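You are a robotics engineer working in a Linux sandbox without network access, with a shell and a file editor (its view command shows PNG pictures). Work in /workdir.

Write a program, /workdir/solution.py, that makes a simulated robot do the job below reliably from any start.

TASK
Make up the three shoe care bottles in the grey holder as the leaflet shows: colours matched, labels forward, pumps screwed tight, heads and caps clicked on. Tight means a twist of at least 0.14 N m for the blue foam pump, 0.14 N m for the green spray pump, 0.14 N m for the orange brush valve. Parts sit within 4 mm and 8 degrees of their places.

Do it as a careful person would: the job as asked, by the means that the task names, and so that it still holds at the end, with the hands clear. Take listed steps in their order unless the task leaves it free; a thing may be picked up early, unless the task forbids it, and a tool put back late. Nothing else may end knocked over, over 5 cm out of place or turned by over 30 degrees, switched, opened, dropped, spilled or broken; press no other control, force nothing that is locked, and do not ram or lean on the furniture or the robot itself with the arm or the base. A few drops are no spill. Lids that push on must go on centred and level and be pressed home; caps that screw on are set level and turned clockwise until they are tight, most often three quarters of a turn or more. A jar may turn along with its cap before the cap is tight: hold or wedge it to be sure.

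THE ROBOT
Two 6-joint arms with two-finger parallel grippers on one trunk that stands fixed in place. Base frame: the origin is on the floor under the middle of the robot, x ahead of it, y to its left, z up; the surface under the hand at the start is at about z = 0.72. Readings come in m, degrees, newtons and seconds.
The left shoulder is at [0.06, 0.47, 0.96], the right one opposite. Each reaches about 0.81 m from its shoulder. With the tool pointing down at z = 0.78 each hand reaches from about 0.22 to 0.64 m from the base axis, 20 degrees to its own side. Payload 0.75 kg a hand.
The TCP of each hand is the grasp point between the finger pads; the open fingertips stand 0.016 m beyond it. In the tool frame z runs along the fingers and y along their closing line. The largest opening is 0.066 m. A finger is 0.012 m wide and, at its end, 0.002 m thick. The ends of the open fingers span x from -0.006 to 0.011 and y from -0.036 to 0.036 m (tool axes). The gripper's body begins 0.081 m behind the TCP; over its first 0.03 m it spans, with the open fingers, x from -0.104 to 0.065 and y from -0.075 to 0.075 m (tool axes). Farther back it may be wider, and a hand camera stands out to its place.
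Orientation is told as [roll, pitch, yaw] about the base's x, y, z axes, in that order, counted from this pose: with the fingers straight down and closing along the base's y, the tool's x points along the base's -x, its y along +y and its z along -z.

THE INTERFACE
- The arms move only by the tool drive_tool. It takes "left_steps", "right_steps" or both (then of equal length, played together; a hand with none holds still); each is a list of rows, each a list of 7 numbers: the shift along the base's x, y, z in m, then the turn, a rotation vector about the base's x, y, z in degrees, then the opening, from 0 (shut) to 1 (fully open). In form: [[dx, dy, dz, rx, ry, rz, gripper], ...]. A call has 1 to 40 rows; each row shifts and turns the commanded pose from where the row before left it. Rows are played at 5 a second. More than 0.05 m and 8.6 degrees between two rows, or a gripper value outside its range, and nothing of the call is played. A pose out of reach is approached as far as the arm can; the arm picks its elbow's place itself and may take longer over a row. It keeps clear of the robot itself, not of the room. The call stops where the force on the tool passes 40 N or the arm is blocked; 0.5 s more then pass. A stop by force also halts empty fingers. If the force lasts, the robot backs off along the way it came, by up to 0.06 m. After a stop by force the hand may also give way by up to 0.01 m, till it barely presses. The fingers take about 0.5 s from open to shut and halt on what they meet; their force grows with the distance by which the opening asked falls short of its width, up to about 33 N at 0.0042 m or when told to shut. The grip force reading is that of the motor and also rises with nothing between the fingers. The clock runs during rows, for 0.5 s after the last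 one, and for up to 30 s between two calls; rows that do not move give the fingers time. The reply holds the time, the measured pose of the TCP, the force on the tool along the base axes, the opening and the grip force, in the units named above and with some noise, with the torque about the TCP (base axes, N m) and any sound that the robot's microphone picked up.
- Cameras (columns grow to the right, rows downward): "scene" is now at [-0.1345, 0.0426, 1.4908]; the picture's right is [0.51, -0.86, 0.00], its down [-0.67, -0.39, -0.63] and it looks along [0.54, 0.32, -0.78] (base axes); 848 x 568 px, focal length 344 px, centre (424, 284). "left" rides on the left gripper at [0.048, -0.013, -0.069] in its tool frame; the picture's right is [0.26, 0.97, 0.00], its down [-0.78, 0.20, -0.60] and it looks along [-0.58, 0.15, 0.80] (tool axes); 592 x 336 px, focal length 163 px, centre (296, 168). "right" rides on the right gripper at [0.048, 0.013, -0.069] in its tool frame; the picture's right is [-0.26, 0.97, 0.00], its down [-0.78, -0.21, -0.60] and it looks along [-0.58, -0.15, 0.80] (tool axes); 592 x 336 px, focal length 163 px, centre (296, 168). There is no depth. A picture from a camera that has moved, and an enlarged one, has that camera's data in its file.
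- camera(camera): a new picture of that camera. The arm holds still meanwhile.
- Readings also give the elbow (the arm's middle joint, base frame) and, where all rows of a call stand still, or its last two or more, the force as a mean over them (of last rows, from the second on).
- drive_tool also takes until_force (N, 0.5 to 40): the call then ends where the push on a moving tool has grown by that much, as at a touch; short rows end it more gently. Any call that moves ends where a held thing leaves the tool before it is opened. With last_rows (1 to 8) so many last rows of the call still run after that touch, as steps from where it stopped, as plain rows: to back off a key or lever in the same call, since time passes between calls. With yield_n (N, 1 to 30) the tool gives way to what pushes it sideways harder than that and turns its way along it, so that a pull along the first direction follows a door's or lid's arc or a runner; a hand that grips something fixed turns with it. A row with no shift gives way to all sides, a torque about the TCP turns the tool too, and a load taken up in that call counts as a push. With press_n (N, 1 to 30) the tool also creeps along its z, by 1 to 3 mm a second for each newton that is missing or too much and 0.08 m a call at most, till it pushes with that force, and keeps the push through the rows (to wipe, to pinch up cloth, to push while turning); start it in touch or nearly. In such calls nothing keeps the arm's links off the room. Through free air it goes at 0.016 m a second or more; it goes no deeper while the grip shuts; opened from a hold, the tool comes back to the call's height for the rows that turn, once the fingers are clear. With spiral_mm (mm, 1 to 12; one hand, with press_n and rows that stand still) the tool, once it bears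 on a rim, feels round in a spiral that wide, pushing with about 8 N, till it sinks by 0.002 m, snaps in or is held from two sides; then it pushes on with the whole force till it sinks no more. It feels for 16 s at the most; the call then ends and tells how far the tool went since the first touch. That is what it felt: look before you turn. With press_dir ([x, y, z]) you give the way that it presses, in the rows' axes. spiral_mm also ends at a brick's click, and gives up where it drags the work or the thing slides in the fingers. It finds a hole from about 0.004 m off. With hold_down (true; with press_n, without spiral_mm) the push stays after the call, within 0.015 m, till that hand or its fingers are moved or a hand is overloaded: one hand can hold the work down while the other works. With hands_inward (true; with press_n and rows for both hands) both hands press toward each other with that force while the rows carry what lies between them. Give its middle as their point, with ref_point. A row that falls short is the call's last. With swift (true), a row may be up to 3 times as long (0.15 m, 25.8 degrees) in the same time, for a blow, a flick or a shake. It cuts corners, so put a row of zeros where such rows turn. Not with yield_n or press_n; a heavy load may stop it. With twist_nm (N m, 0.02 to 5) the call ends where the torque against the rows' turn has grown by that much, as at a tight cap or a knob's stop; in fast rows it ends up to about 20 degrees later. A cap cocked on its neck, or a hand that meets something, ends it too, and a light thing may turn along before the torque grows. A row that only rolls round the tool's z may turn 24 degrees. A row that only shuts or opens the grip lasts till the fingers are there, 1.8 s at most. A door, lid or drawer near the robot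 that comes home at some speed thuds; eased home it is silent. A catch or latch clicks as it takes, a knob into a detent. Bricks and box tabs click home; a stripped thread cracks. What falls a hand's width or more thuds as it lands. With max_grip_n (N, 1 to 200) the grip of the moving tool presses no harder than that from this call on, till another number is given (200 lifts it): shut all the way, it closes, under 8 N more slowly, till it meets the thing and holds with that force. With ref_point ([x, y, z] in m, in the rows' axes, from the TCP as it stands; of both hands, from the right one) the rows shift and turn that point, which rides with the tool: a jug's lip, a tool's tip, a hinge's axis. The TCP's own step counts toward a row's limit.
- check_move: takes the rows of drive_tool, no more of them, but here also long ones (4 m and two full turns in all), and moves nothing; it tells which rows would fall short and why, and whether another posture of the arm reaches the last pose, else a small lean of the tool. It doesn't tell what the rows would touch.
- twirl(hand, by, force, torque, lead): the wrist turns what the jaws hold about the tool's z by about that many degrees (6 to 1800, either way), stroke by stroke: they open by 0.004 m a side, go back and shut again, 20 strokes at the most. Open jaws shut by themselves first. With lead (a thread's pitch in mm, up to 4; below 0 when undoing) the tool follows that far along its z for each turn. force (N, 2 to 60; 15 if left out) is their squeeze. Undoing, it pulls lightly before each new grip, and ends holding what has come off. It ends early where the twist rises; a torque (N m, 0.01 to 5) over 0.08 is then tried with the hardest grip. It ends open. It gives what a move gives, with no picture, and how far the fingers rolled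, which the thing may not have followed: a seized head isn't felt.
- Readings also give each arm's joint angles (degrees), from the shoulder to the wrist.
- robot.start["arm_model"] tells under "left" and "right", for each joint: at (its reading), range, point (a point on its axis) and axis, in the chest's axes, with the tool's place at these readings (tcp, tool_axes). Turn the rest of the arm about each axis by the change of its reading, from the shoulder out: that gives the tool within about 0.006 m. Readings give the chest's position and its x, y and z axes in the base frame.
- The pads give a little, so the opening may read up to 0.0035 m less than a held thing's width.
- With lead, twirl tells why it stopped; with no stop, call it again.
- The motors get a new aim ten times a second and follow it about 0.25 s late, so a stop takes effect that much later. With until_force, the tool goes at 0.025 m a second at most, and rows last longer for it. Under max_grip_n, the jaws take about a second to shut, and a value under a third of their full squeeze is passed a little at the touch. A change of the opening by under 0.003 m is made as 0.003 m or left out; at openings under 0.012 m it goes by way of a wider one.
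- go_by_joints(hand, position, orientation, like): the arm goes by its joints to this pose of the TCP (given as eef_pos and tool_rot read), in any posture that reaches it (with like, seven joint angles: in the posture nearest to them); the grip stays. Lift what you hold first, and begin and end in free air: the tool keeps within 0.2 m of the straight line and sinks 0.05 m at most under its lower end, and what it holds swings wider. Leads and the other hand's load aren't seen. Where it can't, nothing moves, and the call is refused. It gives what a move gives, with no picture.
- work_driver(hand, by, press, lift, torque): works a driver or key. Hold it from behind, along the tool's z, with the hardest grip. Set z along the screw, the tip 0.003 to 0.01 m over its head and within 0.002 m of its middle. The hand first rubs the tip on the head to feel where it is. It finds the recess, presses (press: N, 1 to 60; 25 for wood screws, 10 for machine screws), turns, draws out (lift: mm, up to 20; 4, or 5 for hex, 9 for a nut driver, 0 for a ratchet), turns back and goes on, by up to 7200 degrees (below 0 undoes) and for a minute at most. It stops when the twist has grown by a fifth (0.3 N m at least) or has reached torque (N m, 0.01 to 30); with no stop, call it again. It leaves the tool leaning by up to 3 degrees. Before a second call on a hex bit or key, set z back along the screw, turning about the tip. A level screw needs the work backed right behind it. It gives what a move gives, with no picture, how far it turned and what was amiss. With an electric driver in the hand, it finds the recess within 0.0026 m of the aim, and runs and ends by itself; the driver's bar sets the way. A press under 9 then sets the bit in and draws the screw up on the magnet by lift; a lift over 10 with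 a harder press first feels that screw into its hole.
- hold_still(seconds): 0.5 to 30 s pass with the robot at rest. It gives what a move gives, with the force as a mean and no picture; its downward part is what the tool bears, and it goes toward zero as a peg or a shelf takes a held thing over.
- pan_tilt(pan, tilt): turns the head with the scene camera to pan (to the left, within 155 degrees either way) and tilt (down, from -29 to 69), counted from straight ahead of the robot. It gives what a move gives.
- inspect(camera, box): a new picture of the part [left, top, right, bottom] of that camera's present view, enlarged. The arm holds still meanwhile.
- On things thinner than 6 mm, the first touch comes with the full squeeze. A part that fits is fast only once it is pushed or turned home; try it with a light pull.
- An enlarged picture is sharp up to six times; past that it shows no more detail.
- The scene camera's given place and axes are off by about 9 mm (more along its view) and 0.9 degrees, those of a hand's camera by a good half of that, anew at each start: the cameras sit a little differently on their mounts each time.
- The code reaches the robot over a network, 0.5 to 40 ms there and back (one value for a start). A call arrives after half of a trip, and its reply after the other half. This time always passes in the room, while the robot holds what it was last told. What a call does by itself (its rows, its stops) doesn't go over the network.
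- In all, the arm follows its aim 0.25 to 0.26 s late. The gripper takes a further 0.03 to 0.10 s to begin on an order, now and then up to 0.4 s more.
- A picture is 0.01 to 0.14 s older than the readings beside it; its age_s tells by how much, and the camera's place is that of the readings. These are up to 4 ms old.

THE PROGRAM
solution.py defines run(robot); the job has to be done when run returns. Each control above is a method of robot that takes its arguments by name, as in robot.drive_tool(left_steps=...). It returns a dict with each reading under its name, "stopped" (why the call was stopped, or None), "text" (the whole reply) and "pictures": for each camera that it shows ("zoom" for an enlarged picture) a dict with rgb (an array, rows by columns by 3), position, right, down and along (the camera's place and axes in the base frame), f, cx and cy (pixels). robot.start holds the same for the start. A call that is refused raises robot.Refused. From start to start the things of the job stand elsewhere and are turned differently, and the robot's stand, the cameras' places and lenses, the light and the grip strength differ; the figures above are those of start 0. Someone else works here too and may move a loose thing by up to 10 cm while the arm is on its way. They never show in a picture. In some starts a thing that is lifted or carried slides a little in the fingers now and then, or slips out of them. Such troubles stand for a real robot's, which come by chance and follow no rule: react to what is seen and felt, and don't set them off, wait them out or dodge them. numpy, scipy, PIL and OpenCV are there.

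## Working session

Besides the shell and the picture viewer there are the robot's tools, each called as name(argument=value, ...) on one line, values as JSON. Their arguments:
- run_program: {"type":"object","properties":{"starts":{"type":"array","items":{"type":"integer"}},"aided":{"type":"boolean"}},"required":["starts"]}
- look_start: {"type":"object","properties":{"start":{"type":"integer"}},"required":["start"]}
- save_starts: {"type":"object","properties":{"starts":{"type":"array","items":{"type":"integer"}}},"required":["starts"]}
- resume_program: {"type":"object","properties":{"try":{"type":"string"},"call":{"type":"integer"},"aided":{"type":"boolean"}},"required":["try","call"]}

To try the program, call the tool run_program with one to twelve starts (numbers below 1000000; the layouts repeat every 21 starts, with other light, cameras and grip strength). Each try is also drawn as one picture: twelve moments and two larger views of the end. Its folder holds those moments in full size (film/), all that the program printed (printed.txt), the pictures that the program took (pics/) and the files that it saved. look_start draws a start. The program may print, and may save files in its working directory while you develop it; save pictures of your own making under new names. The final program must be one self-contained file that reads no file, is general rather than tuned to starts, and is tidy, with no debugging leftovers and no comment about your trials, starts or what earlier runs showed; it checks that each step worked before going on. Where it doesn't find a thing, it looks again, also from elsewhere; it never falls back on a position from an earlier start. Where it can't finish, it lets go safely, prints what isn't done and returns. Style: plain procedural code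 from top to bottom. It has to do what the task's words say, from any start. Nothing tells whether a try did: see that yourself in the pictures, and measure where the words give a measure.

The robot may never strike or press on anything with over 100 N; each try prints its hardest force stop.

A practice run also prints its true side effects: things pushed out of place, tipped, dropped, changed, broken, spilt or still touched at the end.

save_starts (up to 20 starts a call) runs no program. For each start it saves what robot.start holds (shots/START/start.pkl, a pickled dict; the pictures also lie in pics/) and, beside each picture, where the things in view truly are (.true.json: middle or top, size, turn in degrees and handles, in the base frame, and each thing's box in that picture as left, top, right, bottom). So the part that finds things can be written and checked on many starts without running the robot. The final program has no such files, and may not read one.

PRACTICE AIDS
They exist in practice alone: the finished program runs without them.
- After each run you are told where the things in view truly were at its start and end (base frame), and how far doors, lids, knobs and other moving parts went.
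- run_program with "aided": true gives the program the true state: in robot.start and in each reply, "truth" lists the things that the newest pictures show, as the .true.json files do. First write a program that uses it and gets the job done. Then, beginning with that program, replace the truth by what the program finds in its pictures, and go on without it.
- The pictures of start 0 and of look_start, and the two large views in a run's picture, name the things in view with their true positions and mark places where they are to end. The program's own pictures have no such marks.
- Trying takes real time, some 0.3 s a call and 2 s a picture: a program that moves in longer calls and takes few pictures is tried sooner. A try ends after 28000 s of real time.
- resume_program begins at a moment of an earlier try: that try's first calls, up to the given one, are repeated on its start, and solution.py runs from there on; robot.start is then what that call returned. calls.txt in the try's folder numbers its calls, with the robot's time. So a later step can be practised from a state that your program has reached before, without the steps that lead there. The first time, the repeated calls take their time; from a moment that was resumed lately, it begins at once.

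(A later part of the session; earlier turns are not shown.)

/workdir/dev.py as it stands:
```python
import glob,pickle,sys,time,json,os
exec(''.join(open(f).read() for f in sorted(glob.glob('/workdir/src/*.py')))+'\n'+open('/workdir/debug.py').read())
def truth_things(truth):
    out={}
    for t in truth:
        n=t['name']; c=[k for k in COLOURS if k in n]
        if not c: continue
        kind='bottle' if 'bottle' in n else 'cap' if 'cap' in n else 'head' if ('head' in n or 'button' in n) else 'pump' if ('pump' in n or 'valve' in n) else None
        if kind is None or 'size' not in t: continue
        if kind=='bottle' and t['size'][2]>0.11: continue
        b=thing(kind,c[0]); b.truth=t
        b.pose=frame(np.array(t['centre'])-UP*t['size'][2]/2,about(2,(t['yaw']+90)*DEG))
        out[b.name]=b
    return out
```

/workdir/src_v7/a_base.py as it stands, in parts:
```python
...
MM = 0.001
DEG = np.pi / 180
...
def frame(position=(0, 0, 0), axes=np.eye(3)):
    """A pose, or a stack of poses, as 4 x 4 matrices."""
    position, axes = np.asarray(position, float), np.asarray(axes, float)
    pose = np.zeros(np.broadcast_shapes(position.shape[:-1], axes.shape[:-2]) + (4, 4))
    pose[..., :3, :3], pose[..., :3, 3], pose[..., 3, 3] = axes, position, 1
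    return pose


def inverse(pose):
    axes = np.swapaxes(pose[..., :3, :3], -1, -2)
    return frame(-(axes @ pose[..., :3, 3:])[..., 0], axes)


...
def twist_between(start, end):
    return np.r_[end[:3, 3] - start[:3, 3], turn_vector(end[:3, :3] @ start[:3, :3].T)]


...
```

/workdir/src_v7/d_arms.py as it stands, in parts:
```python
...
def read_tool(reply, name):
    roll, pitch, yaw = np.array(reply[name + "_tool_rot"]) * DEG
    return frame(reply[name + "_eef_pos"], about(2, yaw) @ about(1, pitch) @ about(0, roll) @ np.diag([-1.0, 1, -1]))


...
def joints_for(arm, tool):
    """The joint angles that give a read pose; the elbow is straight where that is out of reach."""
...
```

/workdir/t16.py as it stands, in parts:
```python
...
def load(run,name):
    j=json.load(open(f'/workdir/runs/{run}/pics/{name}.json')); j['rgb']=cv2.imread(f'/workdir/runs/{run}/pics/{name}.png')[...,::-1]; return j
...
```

```bash
cd /workdir; n=$(grep -n "^PLAN blue bottle" runs/031_start60/log.txt | head -1 | cut -d: -f1); sed -n "$((n+45)),$((n+135))p" runs/031_start60/log.txt | cut -c1-175
```

```text
  #97  194.3 l  4 [457.4 157.8 830.7] w41.4 g 32.7 F [-0.9 0.6 -1.9] T [-0.03 0.04 -0.02]  
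      err [0.02 0.04 -0.06 0.19 0.38 0.04] way [0 0 0 0 -1 0] [-0.4 1.3 -0]
  #98  195.7 l  4 [457.5 157.6 830.8] w41.4 g 33.2 F [-0.2 -0.1 -1.4] T [0.03 0.04 0.02]  
      err [-0.03 -0.03 0.03 0.23 0.25 -0.06] way [0 0 0 -1 -1 0] [-0.5 0.9 0.1]
  #99  197.0 l  4 [457.8 157.3 830.9] w41.4 g 33.1 F [-0.5 0.5 -2.7] T [0.02 0.04 -0.02]  
      err [0 -0.02 0.02 0.14 0.13 0.01] way [0 0 0 -1 -1 0] [-0.1 0.7 0.1]
  #100  198.4 l  4 [458.3 156.9 831.4] w41.4 g 33.6 F [-0.9 0.8 -2.3] T [-0.03 -0.02 -0.02]  
      err [0.01 0.09 -0.08 0.12 -0.04 0.02] way [0 -1 0 -1 0 0] [0.6 0.1 -0.4]
    settled True 5 0.7
FIT 23 l[-0.1 0.1 -0 0 0 0] s[0.1 -0 0 -0 0 0] Ho:546/578 bB:181/193 gB:158/166 oB:90/90 oP:83/95 V l301/344 s757/778
line up 2.09 38.0 0.34 True
  #103  200.3 l  4 [457.2 157.6 832.8] w41.4 g 33.0 F [-2.5 1.6 -1.9] T [0.01 -0.06 0]  
      err [-0.02 -0.28 0.23 0.15 0.28 -0.22] way [0 0 0 -1 1 0] [-1.1 1.3 1.4]
  #104  201.6 l  4 [458.5 156.5 827.3] w41.4 g 33.2 F [1.6 -0.8 -2.1] T [0.03 0.04 -0.03]  
      err [-0.02 0.39 -0.07 0.14 -0.2 -0.05] way [0 1 0 -1 -1 0] [0.3 0.1 -3.2]
  #105  203.0 l  4 [458.8 156.2 831.4] w41.4 g 32.7 F [-0.5 -0.1 -2.4] T [0.03 -0.04 -0.02]  
      err [-0.02 -0.07 -0.07 0.14 -0 -0.03] way [0 -1 0 -1 1 0] [0.6 -0.1 1]
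  #106  204.3 l  4 [458.3 156.7 827.1] w41.4 g 33.1 F [0.7 -0.4 -1] T [0.06 0 -0.01]  
      err [0.02 0.31 -0.03 0.09 -0.09 0.03] way [0 1 0 -1 0 0] [0.1 0.5 -2.6]
  #107  205.7 l  4 [457.6 157.1 827.5] w41.4 g 32.8 F [-0.5 -0.2 -1.8] T [0.04 0.01 0]  
      err [-0.01 0.25 -0.19 0.11 0.49 0.01] way [0 -1 0 -1 0 0] [-0.8 1 -1.3]
  #108  207.0 l  4 [458.2 156.5 830.3] w41.4 g 33.1 F [1 0 -2.6] T [0.05 0 -0.02]  
      err [-0.02 0.08 0.02 0.11 -0.07 -0.03] way [0 -1 0 -1 0 0] [0.1 0.2 -0.8]
    settled True 6 0.5
FIT 24 l[0.1 -0 -0 -0 -0 0] s[0 -0 -0 -0 0 0] Ho:546/577 bB:184/193 gB:156/166 oB:98/98 oP:82/97 V l307/345 s759/786
line up 1.77 36.6 0.48 True
  #111  209.0 l  4 [457.5 157 832] w41.4 g 33.2 F [-2.4 2.1 -1.6] T [0.05 0.04 -0.02]  
      err [-0.07 -0.21 -0.01 0.18 0.49 -0.06] way [0 0 0 -1 1 0] [-1 0.7 2]
  #112  210.3 l  4 [459.1 156.2 832.1] w41.4 g 33.9 F [-0.2 -0.7 -1.9] T [0.01 0.04 -0.02]  
      err [-0.01 -0.03 0.02 0.14 -0.19 0.02] way [0 0 0 0 -1 0] [0.7 -0.1 0.1]
  #113  211.7 l  4 [458.1 157 829.2] w41.4 g 32.6 F [-0.2 0 -1.2] T [-0.03 -0.01 -0.04]  
      err [0.05 0.13 -0.06 0.02 0.22 0.11] way [0 1 0 -1 0 0] [-0.3 0.9 -0.9]
  #114  213.0 l  4 [458 156.3 831] w41.4 g 33.4 F [-0.2 -0.3 -2] T [-0.03 0.01 0.02]  
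      err [-0.03 0.12 -0.15 0.03 0.21 -0.1] way [0 -1 0 -1 0 0] [-0.3 -0.1 -0.4]
  #115  214.4 l  4 [458 156.4 831.2] w41.4 g 32.7 F [1.2 0 -2.1] T [-0.03 -0.05 0]  
      err [0.01 0.06 0.01 0 0.02 0.01] way [0 -1 0 0 0 0] [-0.2 0.2 -0.6]
    settled True 5 0.8
FIT 25 l[-0.4 0.1 0.3 0 -0.1 0] r[0.1 -0.2 -0 0 0 0] s[0.1 -0 0 0 0 -0] Ho:637/713 bB:222/247 gB:233/266 oB:98/98 oP:82/96 V l308/366 r196/267 s768/787
line up 0.94 37.7 0.86 True
  #119  217.2 l  7 [457.8 156 825] w41.4 g 32.9 F [-1.9 0.1 5.3] T [-0.05 0.22 -0.2]  
      err [-0.06 -0.52 -0.18 -0.07 0.56 0.16] way [1 1 1 -1 -1 1] [-0.2 -0.8 5.6]
FIT 26 l[0.1 -0.1 -0 0 0 0] s[0 0 0 -0 0 0] Ho:531/565 bB:160/171 gB:150/162 oB:100/100 oP:92/108 V l287/331 s746/775
lowered 26 1.82 31.2 0.07 True
  #122  219.7 l  6 [457.5 156.5 842] w41.4 g 33.1 F [-1.6 1.6 -2.1] T [0.02 -0.02 0.03]  
      err [-0.03 -0.06 0.38 0.01 0.02 -0.03] way [-1 -1 -1 -1 1 1] [-1.7 1 -1.3]
FIT 27 l[-0 -0 -0.1 0 -0 -0] r[0 -0.1 0 -0 0 0] s[0 -0 0 0 0 0] Ho:657/724 bB:231/256 gB:225/265 oB:78/79 oP:81/90 V l327/372 r192/270 s753/772
  #126  222.3 l  6 [456.2 157.1 828.2] w41.4 g 33.0 F [-0.1 0.1 -1.7] T [0.04 0.02 -0.02]  
      err [-0.1 0.05 0.35 0.07 -0.16 -0.12] way [1 1 1 -1 -1 1] [-1.6 0.4 -2.2]
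  #127  223.7 l  4 [456.5 157.4 830.6] w41.4 g 33.7 F [-0.6 0.8 -2.1] T [-0.03 -0.05 0]  
      err [-0.01 0.21 -0.11 0.01 0.29 0.04] way [0 -1 0 1 0 0] [-0.7 0.5 -1.3]
  #128  225.0 l  4 [456.8 157.2 830.8] w41.4 g 32.7 F [-2.3 1.6 -2.2] T [0.02 0.01 0]  
      err [0 0.05 -0.14 -0 0.46 0] way [0 0 0 0 -1 0] [-0.7 0.6 0.2]
  #129  226.4 l  4 [457 157.1 831] w41.4 g 33.5 F [-2.1 1.6 -1.5] T [0.04 0 0.03]  
      err [-0.02 -0.03 0.01 0.06 0.23 -0.04] way [0 0 0 0 -1 0] [-0.6 0.5 0.2]
  #130  227.7 l  4 [457.2 157.3 831.1] w41.4 g 33.0 F [-1.1 1 -1.8] T [0 0.02 0.01]  
      err [0.05 -0.03 0.03 -0.09 0.17 0.09] way [0 0 0 0 -1 0] [-0.4 0.6 0.1]
  #131  229.1 l  4 [457.3 157.2 831.2] w41.4 g 32.3 F [-0.5 0.7 -2.1] T [-0.01 0 -0.04]  
      err [-0 0.02 -0.06 -0 0.23 -0] way [0 0 0 0 -1 0] [-0.4 0.3 0.1]
  #132  230.4 l  4 [457.4 157.1 831.3] w41.4 g 32.7 F [-0.8 -0.3 -2.4] T [0.02 -0.01 -0.03]  
      err [-0 0.02 -0.06 -0 0.2 -0] way [0 0 0 0 -1 0] [-0.4 0.3 0.1]
    settled True 6 0.7
FIT 28 l[-0.1 0.1 0.1 0 0 -0] s[0 -0 -0 -0 0 0] Ho:549/580 bB:188/198 gB:156/166 oB:98/98 oP:82/96 V l308/347 s765/791
line up 1.48 37.8 0.38 True
  #135  232.6 l  4 [457.7 157 828.2] w41.4 g 33.1 F [1 0 -2.1] T [0 0.01 0]  
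      err [-0 0.18 -0.01 0.08 0.12 -0.1] way [0 1 0 -1 0 0] [-0.4 0.6 -1.5]
  #136  233.9 l  4 [459.1 155.9 831.6] w41.4 g 32.8 F [2.1 -1.4 -1.6] T [0.02 0.03 0.02]  
      err [-0.02 -0.07 -0.07 0.04 -0.18 -0.04] way [0 -1 0 0 0 0] [0.9 -0.7 1]
  #137  235.3 l  4 [458 156.8 829.8] w41.4 g 33.0 F [-0.6 0.2 -2] T [0.02 -0.04 0.02]  
      err [-0 0.07 -0.03 0.02 0.09 -0] way [0 1 0 0 1 0] [-0.2 0.2 -0.5]
    settled True 3 0.7
FIT 29 l[0.1 -0 0 -0 -0 0] s[0 0 0 -0 0 0] Ho:541/578 bB:181/194 gB:156/165 oB:98/98 oP:82/96 V l297/345 s761/786
line up 1.68 36.0 0.4 True
  #140  237.3 l  4 [456.9 156.3 830] w41.4 g 33.1 F [-1.5 0.9 -1.6] T [-0.03 0 -0.02]  
      err [-0.03 -0.31 0.45 -0.2 -0.19 -0.01] way [0 0 0 -1 1 0] [-1.4 -0 0.6]
  #141  238.7 l  4 [458.9 156.3 833.2] w41.4 g 32.6 F [2.3 -1.3 -2.1] T [0.03 0.07 0]  
      err [-0 -0.09 -0.11 0.12 -0.09 0.05] way [0 -1 0 1 0 0] [1.1 -0.4 1.3]
  #142  240.0 l  4 [457.5 157 828.2] w41.4 g 33.3 F [-0.3 -0.4 -1.6] T [0.01 0.08 -0.03]  
      err [-0.02 0.19 0.07 0.07 0 0.01] way [0 1 0 -1 0 0] [-0.6 0.6 -2]
  #143  241.5 l  4 [458.6 156.5 828.2] w41.4 g 32.7 F [2.1 -0.9 -2.1] T [-0.01 0.03 0]  
      err [0.03 0.27 0.03 0.01 -0.38 0.02] way [0 -1 0 0 0 0] [0.6 -0.1 -2.6]
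  #144  242.8 l  4 [458.4 156.6 830] w41.4 g 33.2 F [0.8 -0.7 -0.9] T [0.03 0.01 0]  
      err [-0 0.05 -0.01 0.1 -0.09 -0] way [0 -1 0 -1 1 0] [0.4 0.1 -0.4]
    settled True 5 0.5
FIT 30 l[0 0 -0 -0 -0 0] s[0.1 -0 0 -0 0 0] Ho:543/577 bB:178/193 gB:155/165 oB:98/98 oP:82/96 V l297/344 s759/785
line up 2.06 36.3 0.3 True
  #147  244.9 l  4 [456.8 156.7 830.1] w41.4 g 33.1 F [-2.6 1.8 -2.1] T [-0.01 -0.04 -0.01]  
      err [-0.03 -0.27 0.41 -0.16 -0.05 0] way [0 0 0 -1 1 0] [-1.6 0.3 0.5]
  #148  246.2 l  4 [458.3 156.2 830.9] w41.4 g 33.2 F [-0.8 0.2 -2.1] T [0.04 0.05 -0.01]  
      err [-0 -0.03 -0.09 -0.05 0.07 0.03] way [0 0 0 1 -1 0] [0.2 -0.4 0.7]
    settled True 2 0.5
FIT 31 l[-0.1 -0 -0.2 -0 0 0] s[0 -0 0 0 0 0] Ho:545/575 bB:182/194 gB:160/165 oB:98/98 oP:82/96 V l302/342 s765/786
```

```bash
cd /workdir; sed -n 1,150p src/e_look.py
```

```text
# ---------------------------------------------------------------- looking

def hand_body(arm, margin=1.5):
    return thing("hand", pose=arm.tool, solids=hand_shape(arm.side, arm.width, margin))


def finger_body(tool, width):
    return thing("fingers", pose=tool, solids=finger_shape(width, 1.5))


def limb_bodies(arm):
    """The upper arm and the forearm, as things that may hide others."""
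    chain = links(arm, arm.q + arm.state[ZEROS])
    return [thing("limb", pose=frame(chain.places[k], swing(UP, chain.places[k + 1] - chain.places[k])),
                  solids=[block((-55, -55, -50), (55, 55, 320))]) for k in (1, 2)]


def placed(cell):
    """Everything whose place is known."""
    return [body for body in [cell.holder, cell.rack, *cell.parts] if body.pose is not None]


def lens_now(cell, arm):
    """A hand's camera, or the scene camera, as it stands, with what of the robot may be in its way."""
    screens = [finger_body(each.tool, each.width) if each is arm else hand_body(each) for each in cell.arms]
    screens += [limb for each in cell.arms if each is not arm for limb in limb_bodies(each)]
    pose = arm.tool @ true_mount(arm) if arm else cell.lens.pose
    return Record(**{**vars(arm.lens if arm else cell.lens), "pose": pose, "screens": screens})


def take_view(cell, arm=None, points=None):
    """A picture from a hand's camera or the scene camera, enlarged round the points if any are given."""
    name = arm.name if arm else "scene"
    if points is None:
        picture = cell.robot.camera(camera=name)["pictures"][name]
    else:
        lens = lens_now(cell, arm)
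        pixels = np.clip(project(lens, points)[0], 0, lens.size)
        half = np.clip((np.ptp(pixels, axis=0) / lens.size).max(), 1 / 6, 0.98) * lens.size / 2
        centre = np.clip((pixels.max(0) + pixels.min(0)) / 2, half, lens.size - half)
        picture = cell.robot.inspect(camera=name, box=[int(v) for v in np.r_[centre - half, centre + half]])["pictures"]["zoom"]
    return view_from(cell, arm, picture)


def view_from(cell, arm, picture):
    view = make_view(picture)
    if arm:
        arm.q = joints_for(arm, view.pose @ inverse(arm.mount))
        place_hand(arm)
    lens = lens_now(cell, arm)
    view.arm, view.pose, view.screens = arm, lens.pose, lens.screens
    return view


def camera_rates(arm):
    """How the hand's camera moves with each figure of the calibration."""
    poses = [true_tool(arm, arm.q, state) @ true_mount(arm, state) for state in arm.state + 1e-5 * np.eye(31, 30)]
    return np.array([twist_between(poses[-1], pose) for pose in poses[:-1]]).T / 1e-5


def forget_local(arm):
    """The calibration's local rest holds only near the posture in which it was measured."""
    keep = np.ones(30)
    keep[LOCAL] = np.exp(-np.abs(arm.q - arm.looked_from).max() / (25 * DEG) - 0.03)
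    arm.spread = arm.spread * np.outer(keep, keep) + np.diag((1 - keep ** 2) * CALIBRATION_SIGMA ** 2)
    arm.looked_from = arm.q


def learn(arm, rates, camera):
    """Takes a fitted camera pose into the arm's calibration."""
    gain = arm.spread @ rates.T @ np.linalg.inv(camera.spread)
    arm.state = arm.state + gain @ camera.twist
    arm.spread = arm.spread - gain @ (camera.spread - camera.remains) @ gain.T


def hull_points(body):
    return np.vstack([piece.points for piece in body.solids])


def core(body):
    """The middle of a part's coloured body."""
    return carry(body.pose, body.solids[0].middle)


def standing(body):
    return abs(body.pose[2, 2]) > 0.99


def flat_on_table(body):
    """Whether a thing stands or lies square on the table."""
    square = standing(body) or abs(body.pose[2, 2]) < 0.02
    return square and abs(carry(body.pose, hull_points(body))[:, 2].min() - TABLE_Z) < 0.8 * MM


def at_rest(part, pose):
    """The pose in which a part settles when it is let go on the table in this one."""
    axis = pose[:3, 2]
    level = swing(axis, axis * (UP if abs(axis[2]) > 0.7 and part.kind != "pump" else (1, 1, 0)))
    pose = motion(np.r_[0, 0, 0, turn_vector(level)], carry(pose, part.solids[0].middle)) @ pose
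    return shifted(pose, (TABLE_Z - carry(pose, hull_points(part))[:, 2].min()) * UP)


def slack(cell, body, scale=1.0):
    """How far a thing may be from where it is thought to be. A round one is taken not to spin."""
    holders = [arm for arm in cell.arms if body is arm.load]
    if holders:
        tight = min(scale, 2.5)
        spread = likely((0.7 * scale, 0.4 * tight, 0.7 * scale), (0.5 * tight, scale, 0.5 * tight), holders[0].tool[:3, :3])
    elif body is cell.holder:
        spread = likely(0, 0)
    elif body is cell.rack:
        spread = likely((0.3, 0.3, 0), (0, 0, 0.15))
    elif body.fitted:
        spread = likely((0.4, 0.4, 0.15), (0.15, 0.15, 0.6))
    elif flat_on_table(body):
        spread = likely((scale, scale, 0.03), (0.02, 0.02, 2 * scale))
    else:
        spread = likely(0.5 * scale, (0.5 if standing(body) else 1.2) * scale)
    spin = np.r_[0, 0, 0, body.pose[:3, 2]] * (body.kind in KINDS[1:])
    keep = np.eye(6) - np.outer(spin, spin)
    return keep @ spread @ keep + likely(0, 0)


def sunken(cell, part):
    """Whether a part is thought to be deep inside something that is in its place, which cannot be."""
    wall = part.skin[np.hypot(*part.skin[:, :2].T) > 0.85 * part.solids[0].points[:, 0].max()]
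    others = [Record(pose=cell.holder.pose, solids=cell.holder.walls), cell.rack]
    others += [other for other in cell.parts if other.kind in KINDS[:2] and other.fitted and other is not part]
    return clearance(carry(part.pose, wall)[None], others, floor=0)[0] < -(3 if part.kind in KINDS[2:] else 5) * MM


def merit_of(result):
    return 2 * result.agreed[0] - result.expected[0]


def refit(cell, body, views):
    """Tries poses ever farther round a thing's present one, and keeps the one that fits the views best.

    A held thing may have turned far in the fingers, and a bottle may have slid down in them.
    """
    start, others, tries = body.pose, placed(cell), []
    held = any(body is arm.load for arm in cell.arms)
    for scale, slide in [(0, 0), (3, 0), (8, 0)] + [(5, 13), (5, 26), (5, 39)] * (held and body.kind == "bottle") + [(20, 0)] * held:
        if tries and max(share for _, share, _ in tries) > 0.75:
            break
        body.pose = shifted(start, -slide * MM * UP)
        moved = mover([body], core(body), slack(cell, body, max(scale, 1)))
        if scale:
```

```bash
cd /workdir; ls runs/031_start60/pics | sed -n '1,12p;100,106p'; cat runs/031_start60/pics/000_left.json | head -40; sed -n 95,104p runs/031_start60/calls.txt | cut -c1-200; grep -n "def make_view" -A22 src/c_vision.py; grep -n "def lens_of" -A10 src/c_vision.py
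```

```text
000_left.json
000_left.png
000_right.json
000_right.png
000_scene.json
000_scene.png
006_scene.json
006_scene.png
007_zoom.json
007_zoom.png
008_zoom.json
008_zoom.png
088_zoom.png
091_left.json
091_left.png
092_zoom.json
092_zoom.png
099_left.json
099_left.png
{"position": [0.2752, 0.1353, 1.1314], "right": [-0.2525, 0.9674, 0.0222], "down": [0.7832, 0.1909, 0.5917], "along": [0.5682, 0.1668, -0.8058], "f": 162.8, "cx": 296.0, "cy": 168.0, "age_s": 0.023}95 191.2 s inspect
96 193.0 s drive_tool
97 194.3 s drive_tool
98 195.7 s drive_tool
99 197.0 s drive_tool
100 198.4 s drive_tool
101 198.4 s inspect
102 198.5 s inspect
103 200.3 s drive_tool
104 201.6 s drive_tool
34:def make_view(picture):
35-    view = lens_of(picture)
36-    view.maps = tone_maps(np.asarray(picture["rgb"]))
37-    view.brightness = np.max(picture["rgb"], axis=2).astype(np.float32)
38-    view.rgb = np.asarray(picture["rgb"])  #DBG
39-    return view
40-
41-
42-def project(view, points):
43-    local = carry(inverse(view.pose), points)
44-    depth = local[..., 2]
45-    return view.centre + view.f * local[..., :2] / np.maximum(depth, 1e-3)[..., None], depth
46-
47-
48-def rays(view, pixels):
49-    """Directions through the pixels, one unit long along the view."""
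50-    flat = (np.asarray(pixels, float) - view.centre) / view.f
51-    return np.concatenate([flat, np.ones(flat.shape[:-1] + (1,))], -1) @ view.pose[:3, :3].T
52-
53-
54-def on_level(view, pixels, z):
55-    ray = rays(view, pixels)
56-    return view.pose[:3, 3] + ray * ((z - view.pose[2, 3]) / np.minimum(ray[..., 2], -1e-6))[..., None]
27:def lens_of(picture):
28-    """A picture's camera, with its pose as read: x to the right, y down, z along the view."""
29-    u, _, vt = np.linalg.svd(np.c_[picture["right"], picture["down"], picture["along"]])
30-    return Record(pose=frame(picture["position"], u @ vt), f=picture["f"], screens=[],
31-                  centre=np.array([picture["cx"], picture["cy"]]) - 0.5, size=np.array(np.shape(picture["rgb"])[1::-1]))
32-
33-
34-def make_view(picture):
35-    view = lens_of(picture)
36-    view.maps = tone_maps(np.asarray(picture["rgb"]))
37-    view.brightness = np.max(picture["rgb"], axis=2).astype(np.float32)
```

```bash
cd /workdir; export OMP_NUM_THREADS=1; ls runs/031_start60/pics | wc -l;  ls runs/031_start60/pics | tail -3; sed -n 1,14p runs/031_start60/calls.txt; cat > t63.py <<'EOF'
from dev import *
import pickle, json, glob, sys
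def moves(run):
    f=open(f'runs/{run}/moves.pkl','rb'); mv={}
    while True:
        try: n,k,r=pickle.load(f); mv[n]=(k,r)
        except EOFError: return mv
def cam(p):
    j=json.load(open(p)); u,_,vt=np.linalg.svd(np.c_[j['right'],j['down'],j['along']]); return frame(j['position'],u@vt)
for run in sys.argv[1:]:
    mv=moves(run); cp=sorted(glob.glob(f'runs/{run}/cp*.pkl'))[0]; cell=pickle.load(open(cp,'rb'))
    calls=[l.split()[-1] for l in open(f'runs/{run}/calls.txt')]
    pics=sorted(glob.glob(f'runs/{run}/pics/*.json'),key=lambda p:int(p.split('/')[-1].split('_')[0]))
    for arm in cell.arms:
        ds=[]
        for p in pics:
            n=int(p.split('/')[-1].split('_')[0])
            T=cam(p)@inverse(arm.mount)
            c=[(np.linalg.norm(read_tool(r,arm.name)[:3,3]-T[:3,3]),m) for m,(k,r) in mv.items() if n-6<m<=n+3 and arm.name+'_steps' in k and calls[m]!='drive_tool']
            if c and min(c)[0]<0.006:
                R=read_tool(mv[min(c)[1]][1],arm.name); d=twist_between(np.eye(4),inverse(R)@T); ds.append(np.r_[d[:3]/MM,d[3:]/DEG])
        ds=np.array(ds); print(run,arm.name,len(ds),'median',np.median(ds,0),'sd',ds.std(0))
EOF
python3 t63.py 031_start{57,58,59,60,61,63,64,65,66,67,68,69}
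```

```text
1222
996_left.png
997_zoom.json
997_zoom.png
1 7.0 s drive_tool
2 12.1 s drive_tool
3 13.2 s pan_tilt
4 13.2 s camera
5 17.4 s inspect
6 17.5 s inspect
7 17.7 s inspect
8 17.8 s inspect
9 17.9 s inspect
10 18.1 s inspect
11 38.3 s camera
12 43.7 s drive_tool
13 43.7 s camera
14 47.4 s drive_tool
031_start57 left 1 median [-0 0.09 1.92 -0.15 0.5 0.06] sd [0 0 0 0 0 0]
031_start57 right 2 median [0.11 -0.11 0.2 -0.05 0.04 -0.05] sd [0.25 0.13 0.26 0 0.04 0.02]
031_start58 left 1 median [-0.29 -0.49 2.75 -0 0.19 -0.23] sd [0 0 0 0 0 0]
031_start58 right 2 median [-0.52 0.2 -0.31 -0.08 -0.01 -0.02] sd [0.09 0.14 0.06 0.01 0.03 0.02]
031_start59 left 10 median [0.39 0.32 -0.68 2.49 -3.36 -0.2] sd [1.26 1.43 2.64 0.96 1.75 2.38]
031_start59 right 3 median [1.51 2.36 -0.24 0.11 -0.17 -0.1] sd [0.63 1.11 0.1 0.12 0.06 0.03]
031_start60 left 58 median [1.64 0.2 0.55 0.11 -0.18 0.12] sd [1.09 0.83 1.29 2.35 1.48 29.91]
031_start60 right 2 median [-0.46 -0.4 0.13 0.04 -0.04 -0.01] sd [0.12 0.22 0.11 0 0 0.05]
031_start61 left 5 median [-0.3 -0.32 0.46 -0.38 -0.02 -0.14] sd [1.18 1.64 2.43 0.62 0.24 2.61]
031_start61 right 2 median [0.23 0.51 -0.02 0.01 0.01 0.05] sd [0.1 0.25 0.02 0.04 0 0.02]
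031_start63 left 15 median [0.58 0.07 0.08 -0.07 0.05 0.02] sd [0.84 0.4 1.51 0.15 0.21 0.26]
031_start63 right 3 median [0.14 -0.04 0.2 0.08 0.02 -0.01] sd [0.51 1.09 0.04 0.08 0.17 0.03]
031_start64 left 3 median [1.76 1.94 1.21 -0.27 0.09 -2.36] sd [2.23 3.41 2.32 0.92 0.13 2.8]
031_start64 right 4 median [1.65 0.56 -0.76 -0.03 -0.19 0.15] sd [1.24 0.36 0.83 0.06 0.17 0.15]
031_start65 left 1 median [-0.25 1.19 0.66 0.11 0.25 -0.24] sd [0 0 0 0 0 0]
031_start65 right 2 median [0 -0 0.08 -0.1 -0.05 0.05] sd [0.05 0.03 0.03 0.01 0 0.03]
031_start66 left 1 median [-1.18 -0.33 0.93 -0.37 -0.3 -0.07] sd [0 0 0 0 0 0]
031_start66 right 5 median [0.26 -1.54 0.39 0.08 -0.01 -0.03] sd [0.24 0.66 1.86 0.55 8.11 0.75]
031_start67 left 2 median [-0.45 -0.44 0.04 -0.19 0.07 0.26] sd [0.81 0.22 0.9 0.01 0.1 0.19]
031_start67 right 3 median [0.1 0.22 0 0 0.08 -0.02] sd [0.6 0.32 2.38 11.12 10.26 27.51]
031_start68 left 4 median [-1.49 -0.67 -1.75 0.34 0.73 0.14] sd [1.28 1.01 1.83 0.3 0.85 0.13]
031_start68 right 2 median [-0.05 0.6 0.04 0.04 -0.01 0.05] sd [0.05 0.01 0.17 0.04 0 0.02]
031_start69 left 1 median [-0.51 0.07 0.07 -0.08 0.29 0.02] sd [0 0 0 0 0 0]
031_start69 right 2 median [0.55 -0.42 1.38 0.17 -0.12 0.44] sd [0.32 0.65 1.18 0.16 0.22 0.43]
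```

```bash
cd /workdir; export OMP_NUM_THREADS=1; cat > t63.py <<'EOF'
from dev import *
import pickle, json, glob, sys
def moves(run):
    f=open(f'runs/{run}/moves.pkl','rb'); mv={}
    while True:
        try: n,k,r=pickle.load(f); mv[n]=(k,r)
        except EOFError: return mv
def cam(p):
    j=json.load(open(p)); u,_,vt=np.linalg.svd(np.c_[j['right'],j['down'],j['along']]); return frame(j['position'],u@vt)
def diffs(run):
    mv=moves(run); cp=sorted(glob.glob(f'runs/{run}/cp*.pkl'))[0]; cell=pickle.load(open(cp,'rb'))
    calls={int(l.split()[0]):(float(l.split()[1]),l.split()[3]) for l in open(f'runs/{run}/calls.txt')}
    pics=sorted(glob.glob(f'runs/{run}/pics/*.json'),key=lambda p:int(p.split('/')[-1].split('_')[0]))[3:]
    shots=[n for n,c in calls.items() if c[1] in('camera','inspect')]
    if len(pics)!=len(shots): print('count',len(pics),len(shots))
    out={'left':[],'right':[]}
    for n,p in zip(shots,pics):
        if n-1 in mv:
            k,r=mv[n-1]; arm=cell.arms['right_steps' in k]
            T=cam(p)@inverse(arm.mount); R=read_tool(r,arm.name)
            d=twist_between(np.eye(4),inverse(R)@T)
            if np.linalg.norm(d[:3])<0.01: out[arm.name].append(np.r_[d[:3]/MM,d[3:]/DEG,calls[n][0]-calls[n-1][0],n])
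    return out
if __name__=='__main__':
  for run in sys.argv[1:]:
    for a,ds in diffs(run).items():
        ds=np.array(ds); print(run[4:],a[0],len(ds),'median',np.median(ds,0)[:7],'sd',ds.std(0)[:6])
EOF
python3 t63.py 031_start{57,58,59,60,61,63,64,65,66,67,68,69}
```

```text
start57 l 107 median [-0.43 0.33 0.07 -0.05 0.03 0.04 0] sd [0.39 0.28 0.24 0.04 0.04 0.03]
start57 r 33 median [0.18 0.16 0.18 -0.04 0.02 -0.01 0] sd [0.3 0.24 0.16 0.04 0.04 0.03]
start58 l 92 median [0.04 -0.5 -0.02 0 -0.12 -0.03 0] sd [0.39 0.45 0.2 0.06 0.08 0.04]
start58 r 48 median [-0.37 0.18 -0.32 -0.06 0.02 -0.01 0] sd [0.36 0.41 0.25 0.08 0.07 0.04]
start59 l 141 median [-0.08 0.01 0.14 0 -0.07 0.03 0] sd [0.37 0.33 0.24 0.04 0.03 0.03]
start59 r 25 median [0.62 0.14 -0.07 -0.06 -0.05 -0.02 0] sd [0.3 0.25 0.15 0.05 0.04 0.03]
start60 l 209 median [0.7 0.18 0.33 0.06 0.08 0.02 0] sd [0.72 0.45 0.28 0.07 0.08 0.03]
start60 r 34 median [0.33 -0.68 0.41 0.12 0.06 -0.03 0] sd [0.5 0.33 0.25 0.09 0.09 0.04]
start61 l 45 median [0.04 0.15 -0.4 0.03 -0.05 0.01 0] sd [0.41 0.36 0.2 0.05 0.04 0.03]
start61 r 101 median [-0.2 0.35 -0.14 -0.01 -0.02 0.04 0] sd [0.29 0.35 0.21 0.06 0.04 0.04]
start63 l 148 median [0.29 0.18 0.23 -0.03 -0 0.04 0.1] sd [0.4 0.43 0.24 0.05 0.06 0.04]
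start63 r 23 median [0.49 -0.14 0.32 -0.02 0.08 -0.1 0] sd [0.37 0.22 0.14 0.06 0.06 0.05]
start64 l 58 median [-0.87 -0.13 0.02 0.02 -0.05 -0.04 0] sd [0.55 0.47 0.37 0.07 0.06 0.04]
start64 r 87 median [0.37 0.19 -0.02 0.03 0.03 -0.01 0] sd [0.38 0.4 0.24 0.06 0.05 0.04]
start65 l 103 median [0.34 -0.28 0.01 -0.04 -0.05 -0.03 0] sd [0.54 0.42 0.28 0.07 0.05 0.03]
start65 r 46 median [-0.04 -0.32 0.04 -0.03 -0.07 0.06 0] sd [0.4 0.35 0.26 0.05 0.04 0.04]
start66 l 52 median [-0.34 -0.1 0.13 0.01 0.02 -0.02 0] sd [0.33 0.21 0.23 0.04 0.03 0.03]
start66 r 82 median [0.35 -0.17 -0.29 0.07 0.01 -0.03 0] sd [0.28 0.27 0.18 0.04 0.04 0.03]
start67 l 82 median [0.02 -0.07 -0.12 0 -0.01 -0.01 0] sd [0.3 0.24 0.21 0.05 0.04 0.03]
start67 r 77 median [-0.23 0.05 -0.22 -0.01 0.1 -0 0] sd [0.21 0.25 0.23 0.05 0.04 0.03]
start68 l 106 median [-0.64 -0.09 -0.09 0 0.01 0.06 0] sd [0.43 0.47 0.22 0.04 0.05 0.03]
start68 r 39 median [-0.07 0.5 0.03 0.03 0.02 0.04 0] sd [0.27 0.38 0.23 0.05 0.04 0.02]
start69 l 67 median [0.15 0.06 0.29 -0.02 -0.05 -0.01 0] sd [0.48 0.38 0.36 0.07 0.08 0.05]
start69 r 91 median [0.4 -0.14 0.17 -0.07 0.02 0.06 0] sd [0.24 0.29 0.23 0.07 0.08 0.05]
```

```bash
cd /workdir; export OMP_NUM_THREADS=1; cat > t64.py <<'EOF'
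from t63 import *
run='031_start60'
mv=moves(run); cp=sorted(glob.glob(f'runs/{run}/cp*.pkl'))[0]; cell=pickle.load(open(cp,'rb'))
calls={int(l.split()[0]):(float(l.split()[1]),l.split()[3]) for l in open(f'runs/{run}/calls.txt')}
pics=sorted(glob.glob(f'runs/{run}/pics/*.json'),key=lambda p:int(p.split('/')[-1].split('_')[0]))[3:]
shots=[n for n,c in calls.items() if c[1] in('camera','inspect')]
arm=cell.arms[0]
for n,p in zip(shots,pics):
    if n-1 in mv and 'left_steps' in mv[n-1][0] and (n<330 or 1000<n<1100):
        r=mv[n-1][1]; T=cam(p)@inverse(arm.mount); R=read_tool(r,'left')
        d=twist_between(R,T)
        if np.linalg.norm(d[:3])>0.01: continue
        q=np.array(r['left_joint angles']); qq=joints_for(arm,R)/DEG
        print(n,p.split('/')[-1][:-5],R[:3,3]/MM,'d',d[:3]/MM,d[3:]/DEG,'dt',round(calls[n][0]-calls[n-1][0],1), json.load(open(p))['age_s'])
EOF
python3 t64.py | cut -c1-150 | awk 'NR%2==0' | head -60
```

```text
21 027_left [384.8 143.5 923.2] d [0.69 0.57 -0.28] [0.11 0.02 -0.06] dt 0.1 0.016
33 042_left [552.8 388.1 877.2] d [1 0.27 -0.55] [0.05 0.01 -0.06] dt 0.1 0.043
39 049_left [539.5 30.2 773.2] d [0.68 0 -0.61] [0.01 0.04 -0.01] dt 0.0 0.029
53 066_zoom [302.2 3 767.3] d [-0.19 0.21 -0.05] [-0 0 -0.05] dt 0.1 0.029
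72 087_left [337.6 181.1 850.2] d [0.87 0.81 -0.37] [0.08 -0.01 0.02] dt 0.1 0.025
82 099_left [335.1 181.9 826.7] d [0.87 1.17 -0.16] [0.12 -0.08 -0.04] dt 0.1 0.024
101 121_zoom [468.7 158.5 831.1] d [1.54 -0.28 -0.03] [0.14 -0.15 0.01] dt 0.0 0.034
116 137_zoom [468.4 158 831] d [1.66 -0.04 -0.33] [0.07 -0.15 -0.03] dt 0.0 0.031
123 145_zoom [468.1 158.1 841.5] d [1.6 -0.16 0.04] [0.12 -0.16 0.02] dt 0.0 0.025
138 161_zoom [468.7 158.3 829.4] d [1.44 -0.04 -0.45] [0.08 -0.1 0.03] dt 0.0 0.024
149 173_zoom [468.8 157.8 830.4] d [1.78 0.03 -0.15] [0.12 -0.14 -0.02] dt 0.1 0.015
168 193_zoom [470.3 157.7 828.7] d [1.53 0.03 -0.34] [0.11 -0.16 -0] dt 0.0 0.023
178 204_zoom [468.4 158.4 830.6] d [1.54 -0.08 -0.33] [0.1 -0.09 0] dt 0.0 0.017
194 221_zoom [468.7 158.5 830.8] d [1.43 0.03 -0.57] [0.11 -0.13 -0.03] dt 0.0 0.029
201 228_zoom [468.9 158.5 829.4] d [1.53 -0.15 -0.56] [0.13 -0.12 -0.01] dt 0.0 0.036
207 235_zoom [471.5 157.7 842] d [1.47 0.06 -0.28] [0.11 -0.12 -0] dt 0.1 0.037
223 252_zoom [469 158.1 830.8] d [1.65 0.22 -0.34] [0.11 -0.12 -0] dt 0.1 0.018
233 262_zoom [470 158.2 828.8] d [1.79 -0.07 -0.28] [0.11 -0.14 -0.04] dt 0.0 0.028
257 288_zoom [471.9 157.2 830] d [1.63 -0.02 -0.29] [0.12 -0.1 -0.03] dt 0.1 0.039
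273 305_zoom [468.3 158.8 830.2] d [1.29 -0.03 -0.36] [0.12 -0.1 -0.04] dt 0.1 0.026
290 322_zoom [469.1 158.5 830.9] d [1.26 0.38 -0.44] [0.14 -0 -0.06] dt 0.1 0.029
305 338_zoom [469.7 158 829.6] d [1.3 -0.25 -0.26] [0.06 -0.14 -0] dt 0.0 0.028
321 355_zoom [473 157.4 841.8] d [1.42 -0.26 -0.15] [0.08 -0.09 -0.06] dt 0.0 0.036
1015 1074_zoom [467.9 157.4 878.2] d [2.01 0.19 -0.4] [0.1 -0.12 -0.06] dt 0.1 0.019
1023 1082_zoom [467 157.1 878] d [1.66 0.02 -0.08] [0.08 -0.11 0] dt 0.1 0.042
1034 1094_zoom [467.4 156.6 878.4] d [1.65 0.4 -0.26] [0.13 -0.14 -0.03] dt 0.0 0.024
1040 1100_zoom [467.5 157.6 879.9] d [1.67 -0.05 -0.24] [0.09 -0.17 -0.05] dt 0.0 0.036
1047 1107_zoom [468.8 156.8 892] d [1.59 0.1 -0.67] [0.07 -0.17 0.01] dt 0.1 0.026
1055 1115_zoom [466.7 157.7 880] d [1.85 -0.04 -0.28] [0.13 -0.09 0.05] dt 0.0 0.033
1063 1123_zoom [467.1 157.2 879.9] d [1.55 -0.12 -0.31] [0.1 -0.13 -0.02] dt 0.1 0.028
1074 1134_zoom [467.1 156.8 879.8] d [1.36 0.2 -0.16] [0.14 -0.16 -0.02] dt 0.0 0.023
1080 1140_zoom [466.7 157.5 878.3] d [1.69 0.1 -0.33] [0.11 -0.09 -0.06] dt 0.0 0.023
1087 1147_zoom [466.7 157 880.3] d [1.7 0.06 -0.57] [0.13 -0.11 -0.01] dt 0.1 0.034
1098 1158_zoom [467 157.3 879.2] d [1.78 -0.11 -0.04] [0.1 -0.14 -0.05] dt 0.0 0.026
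```

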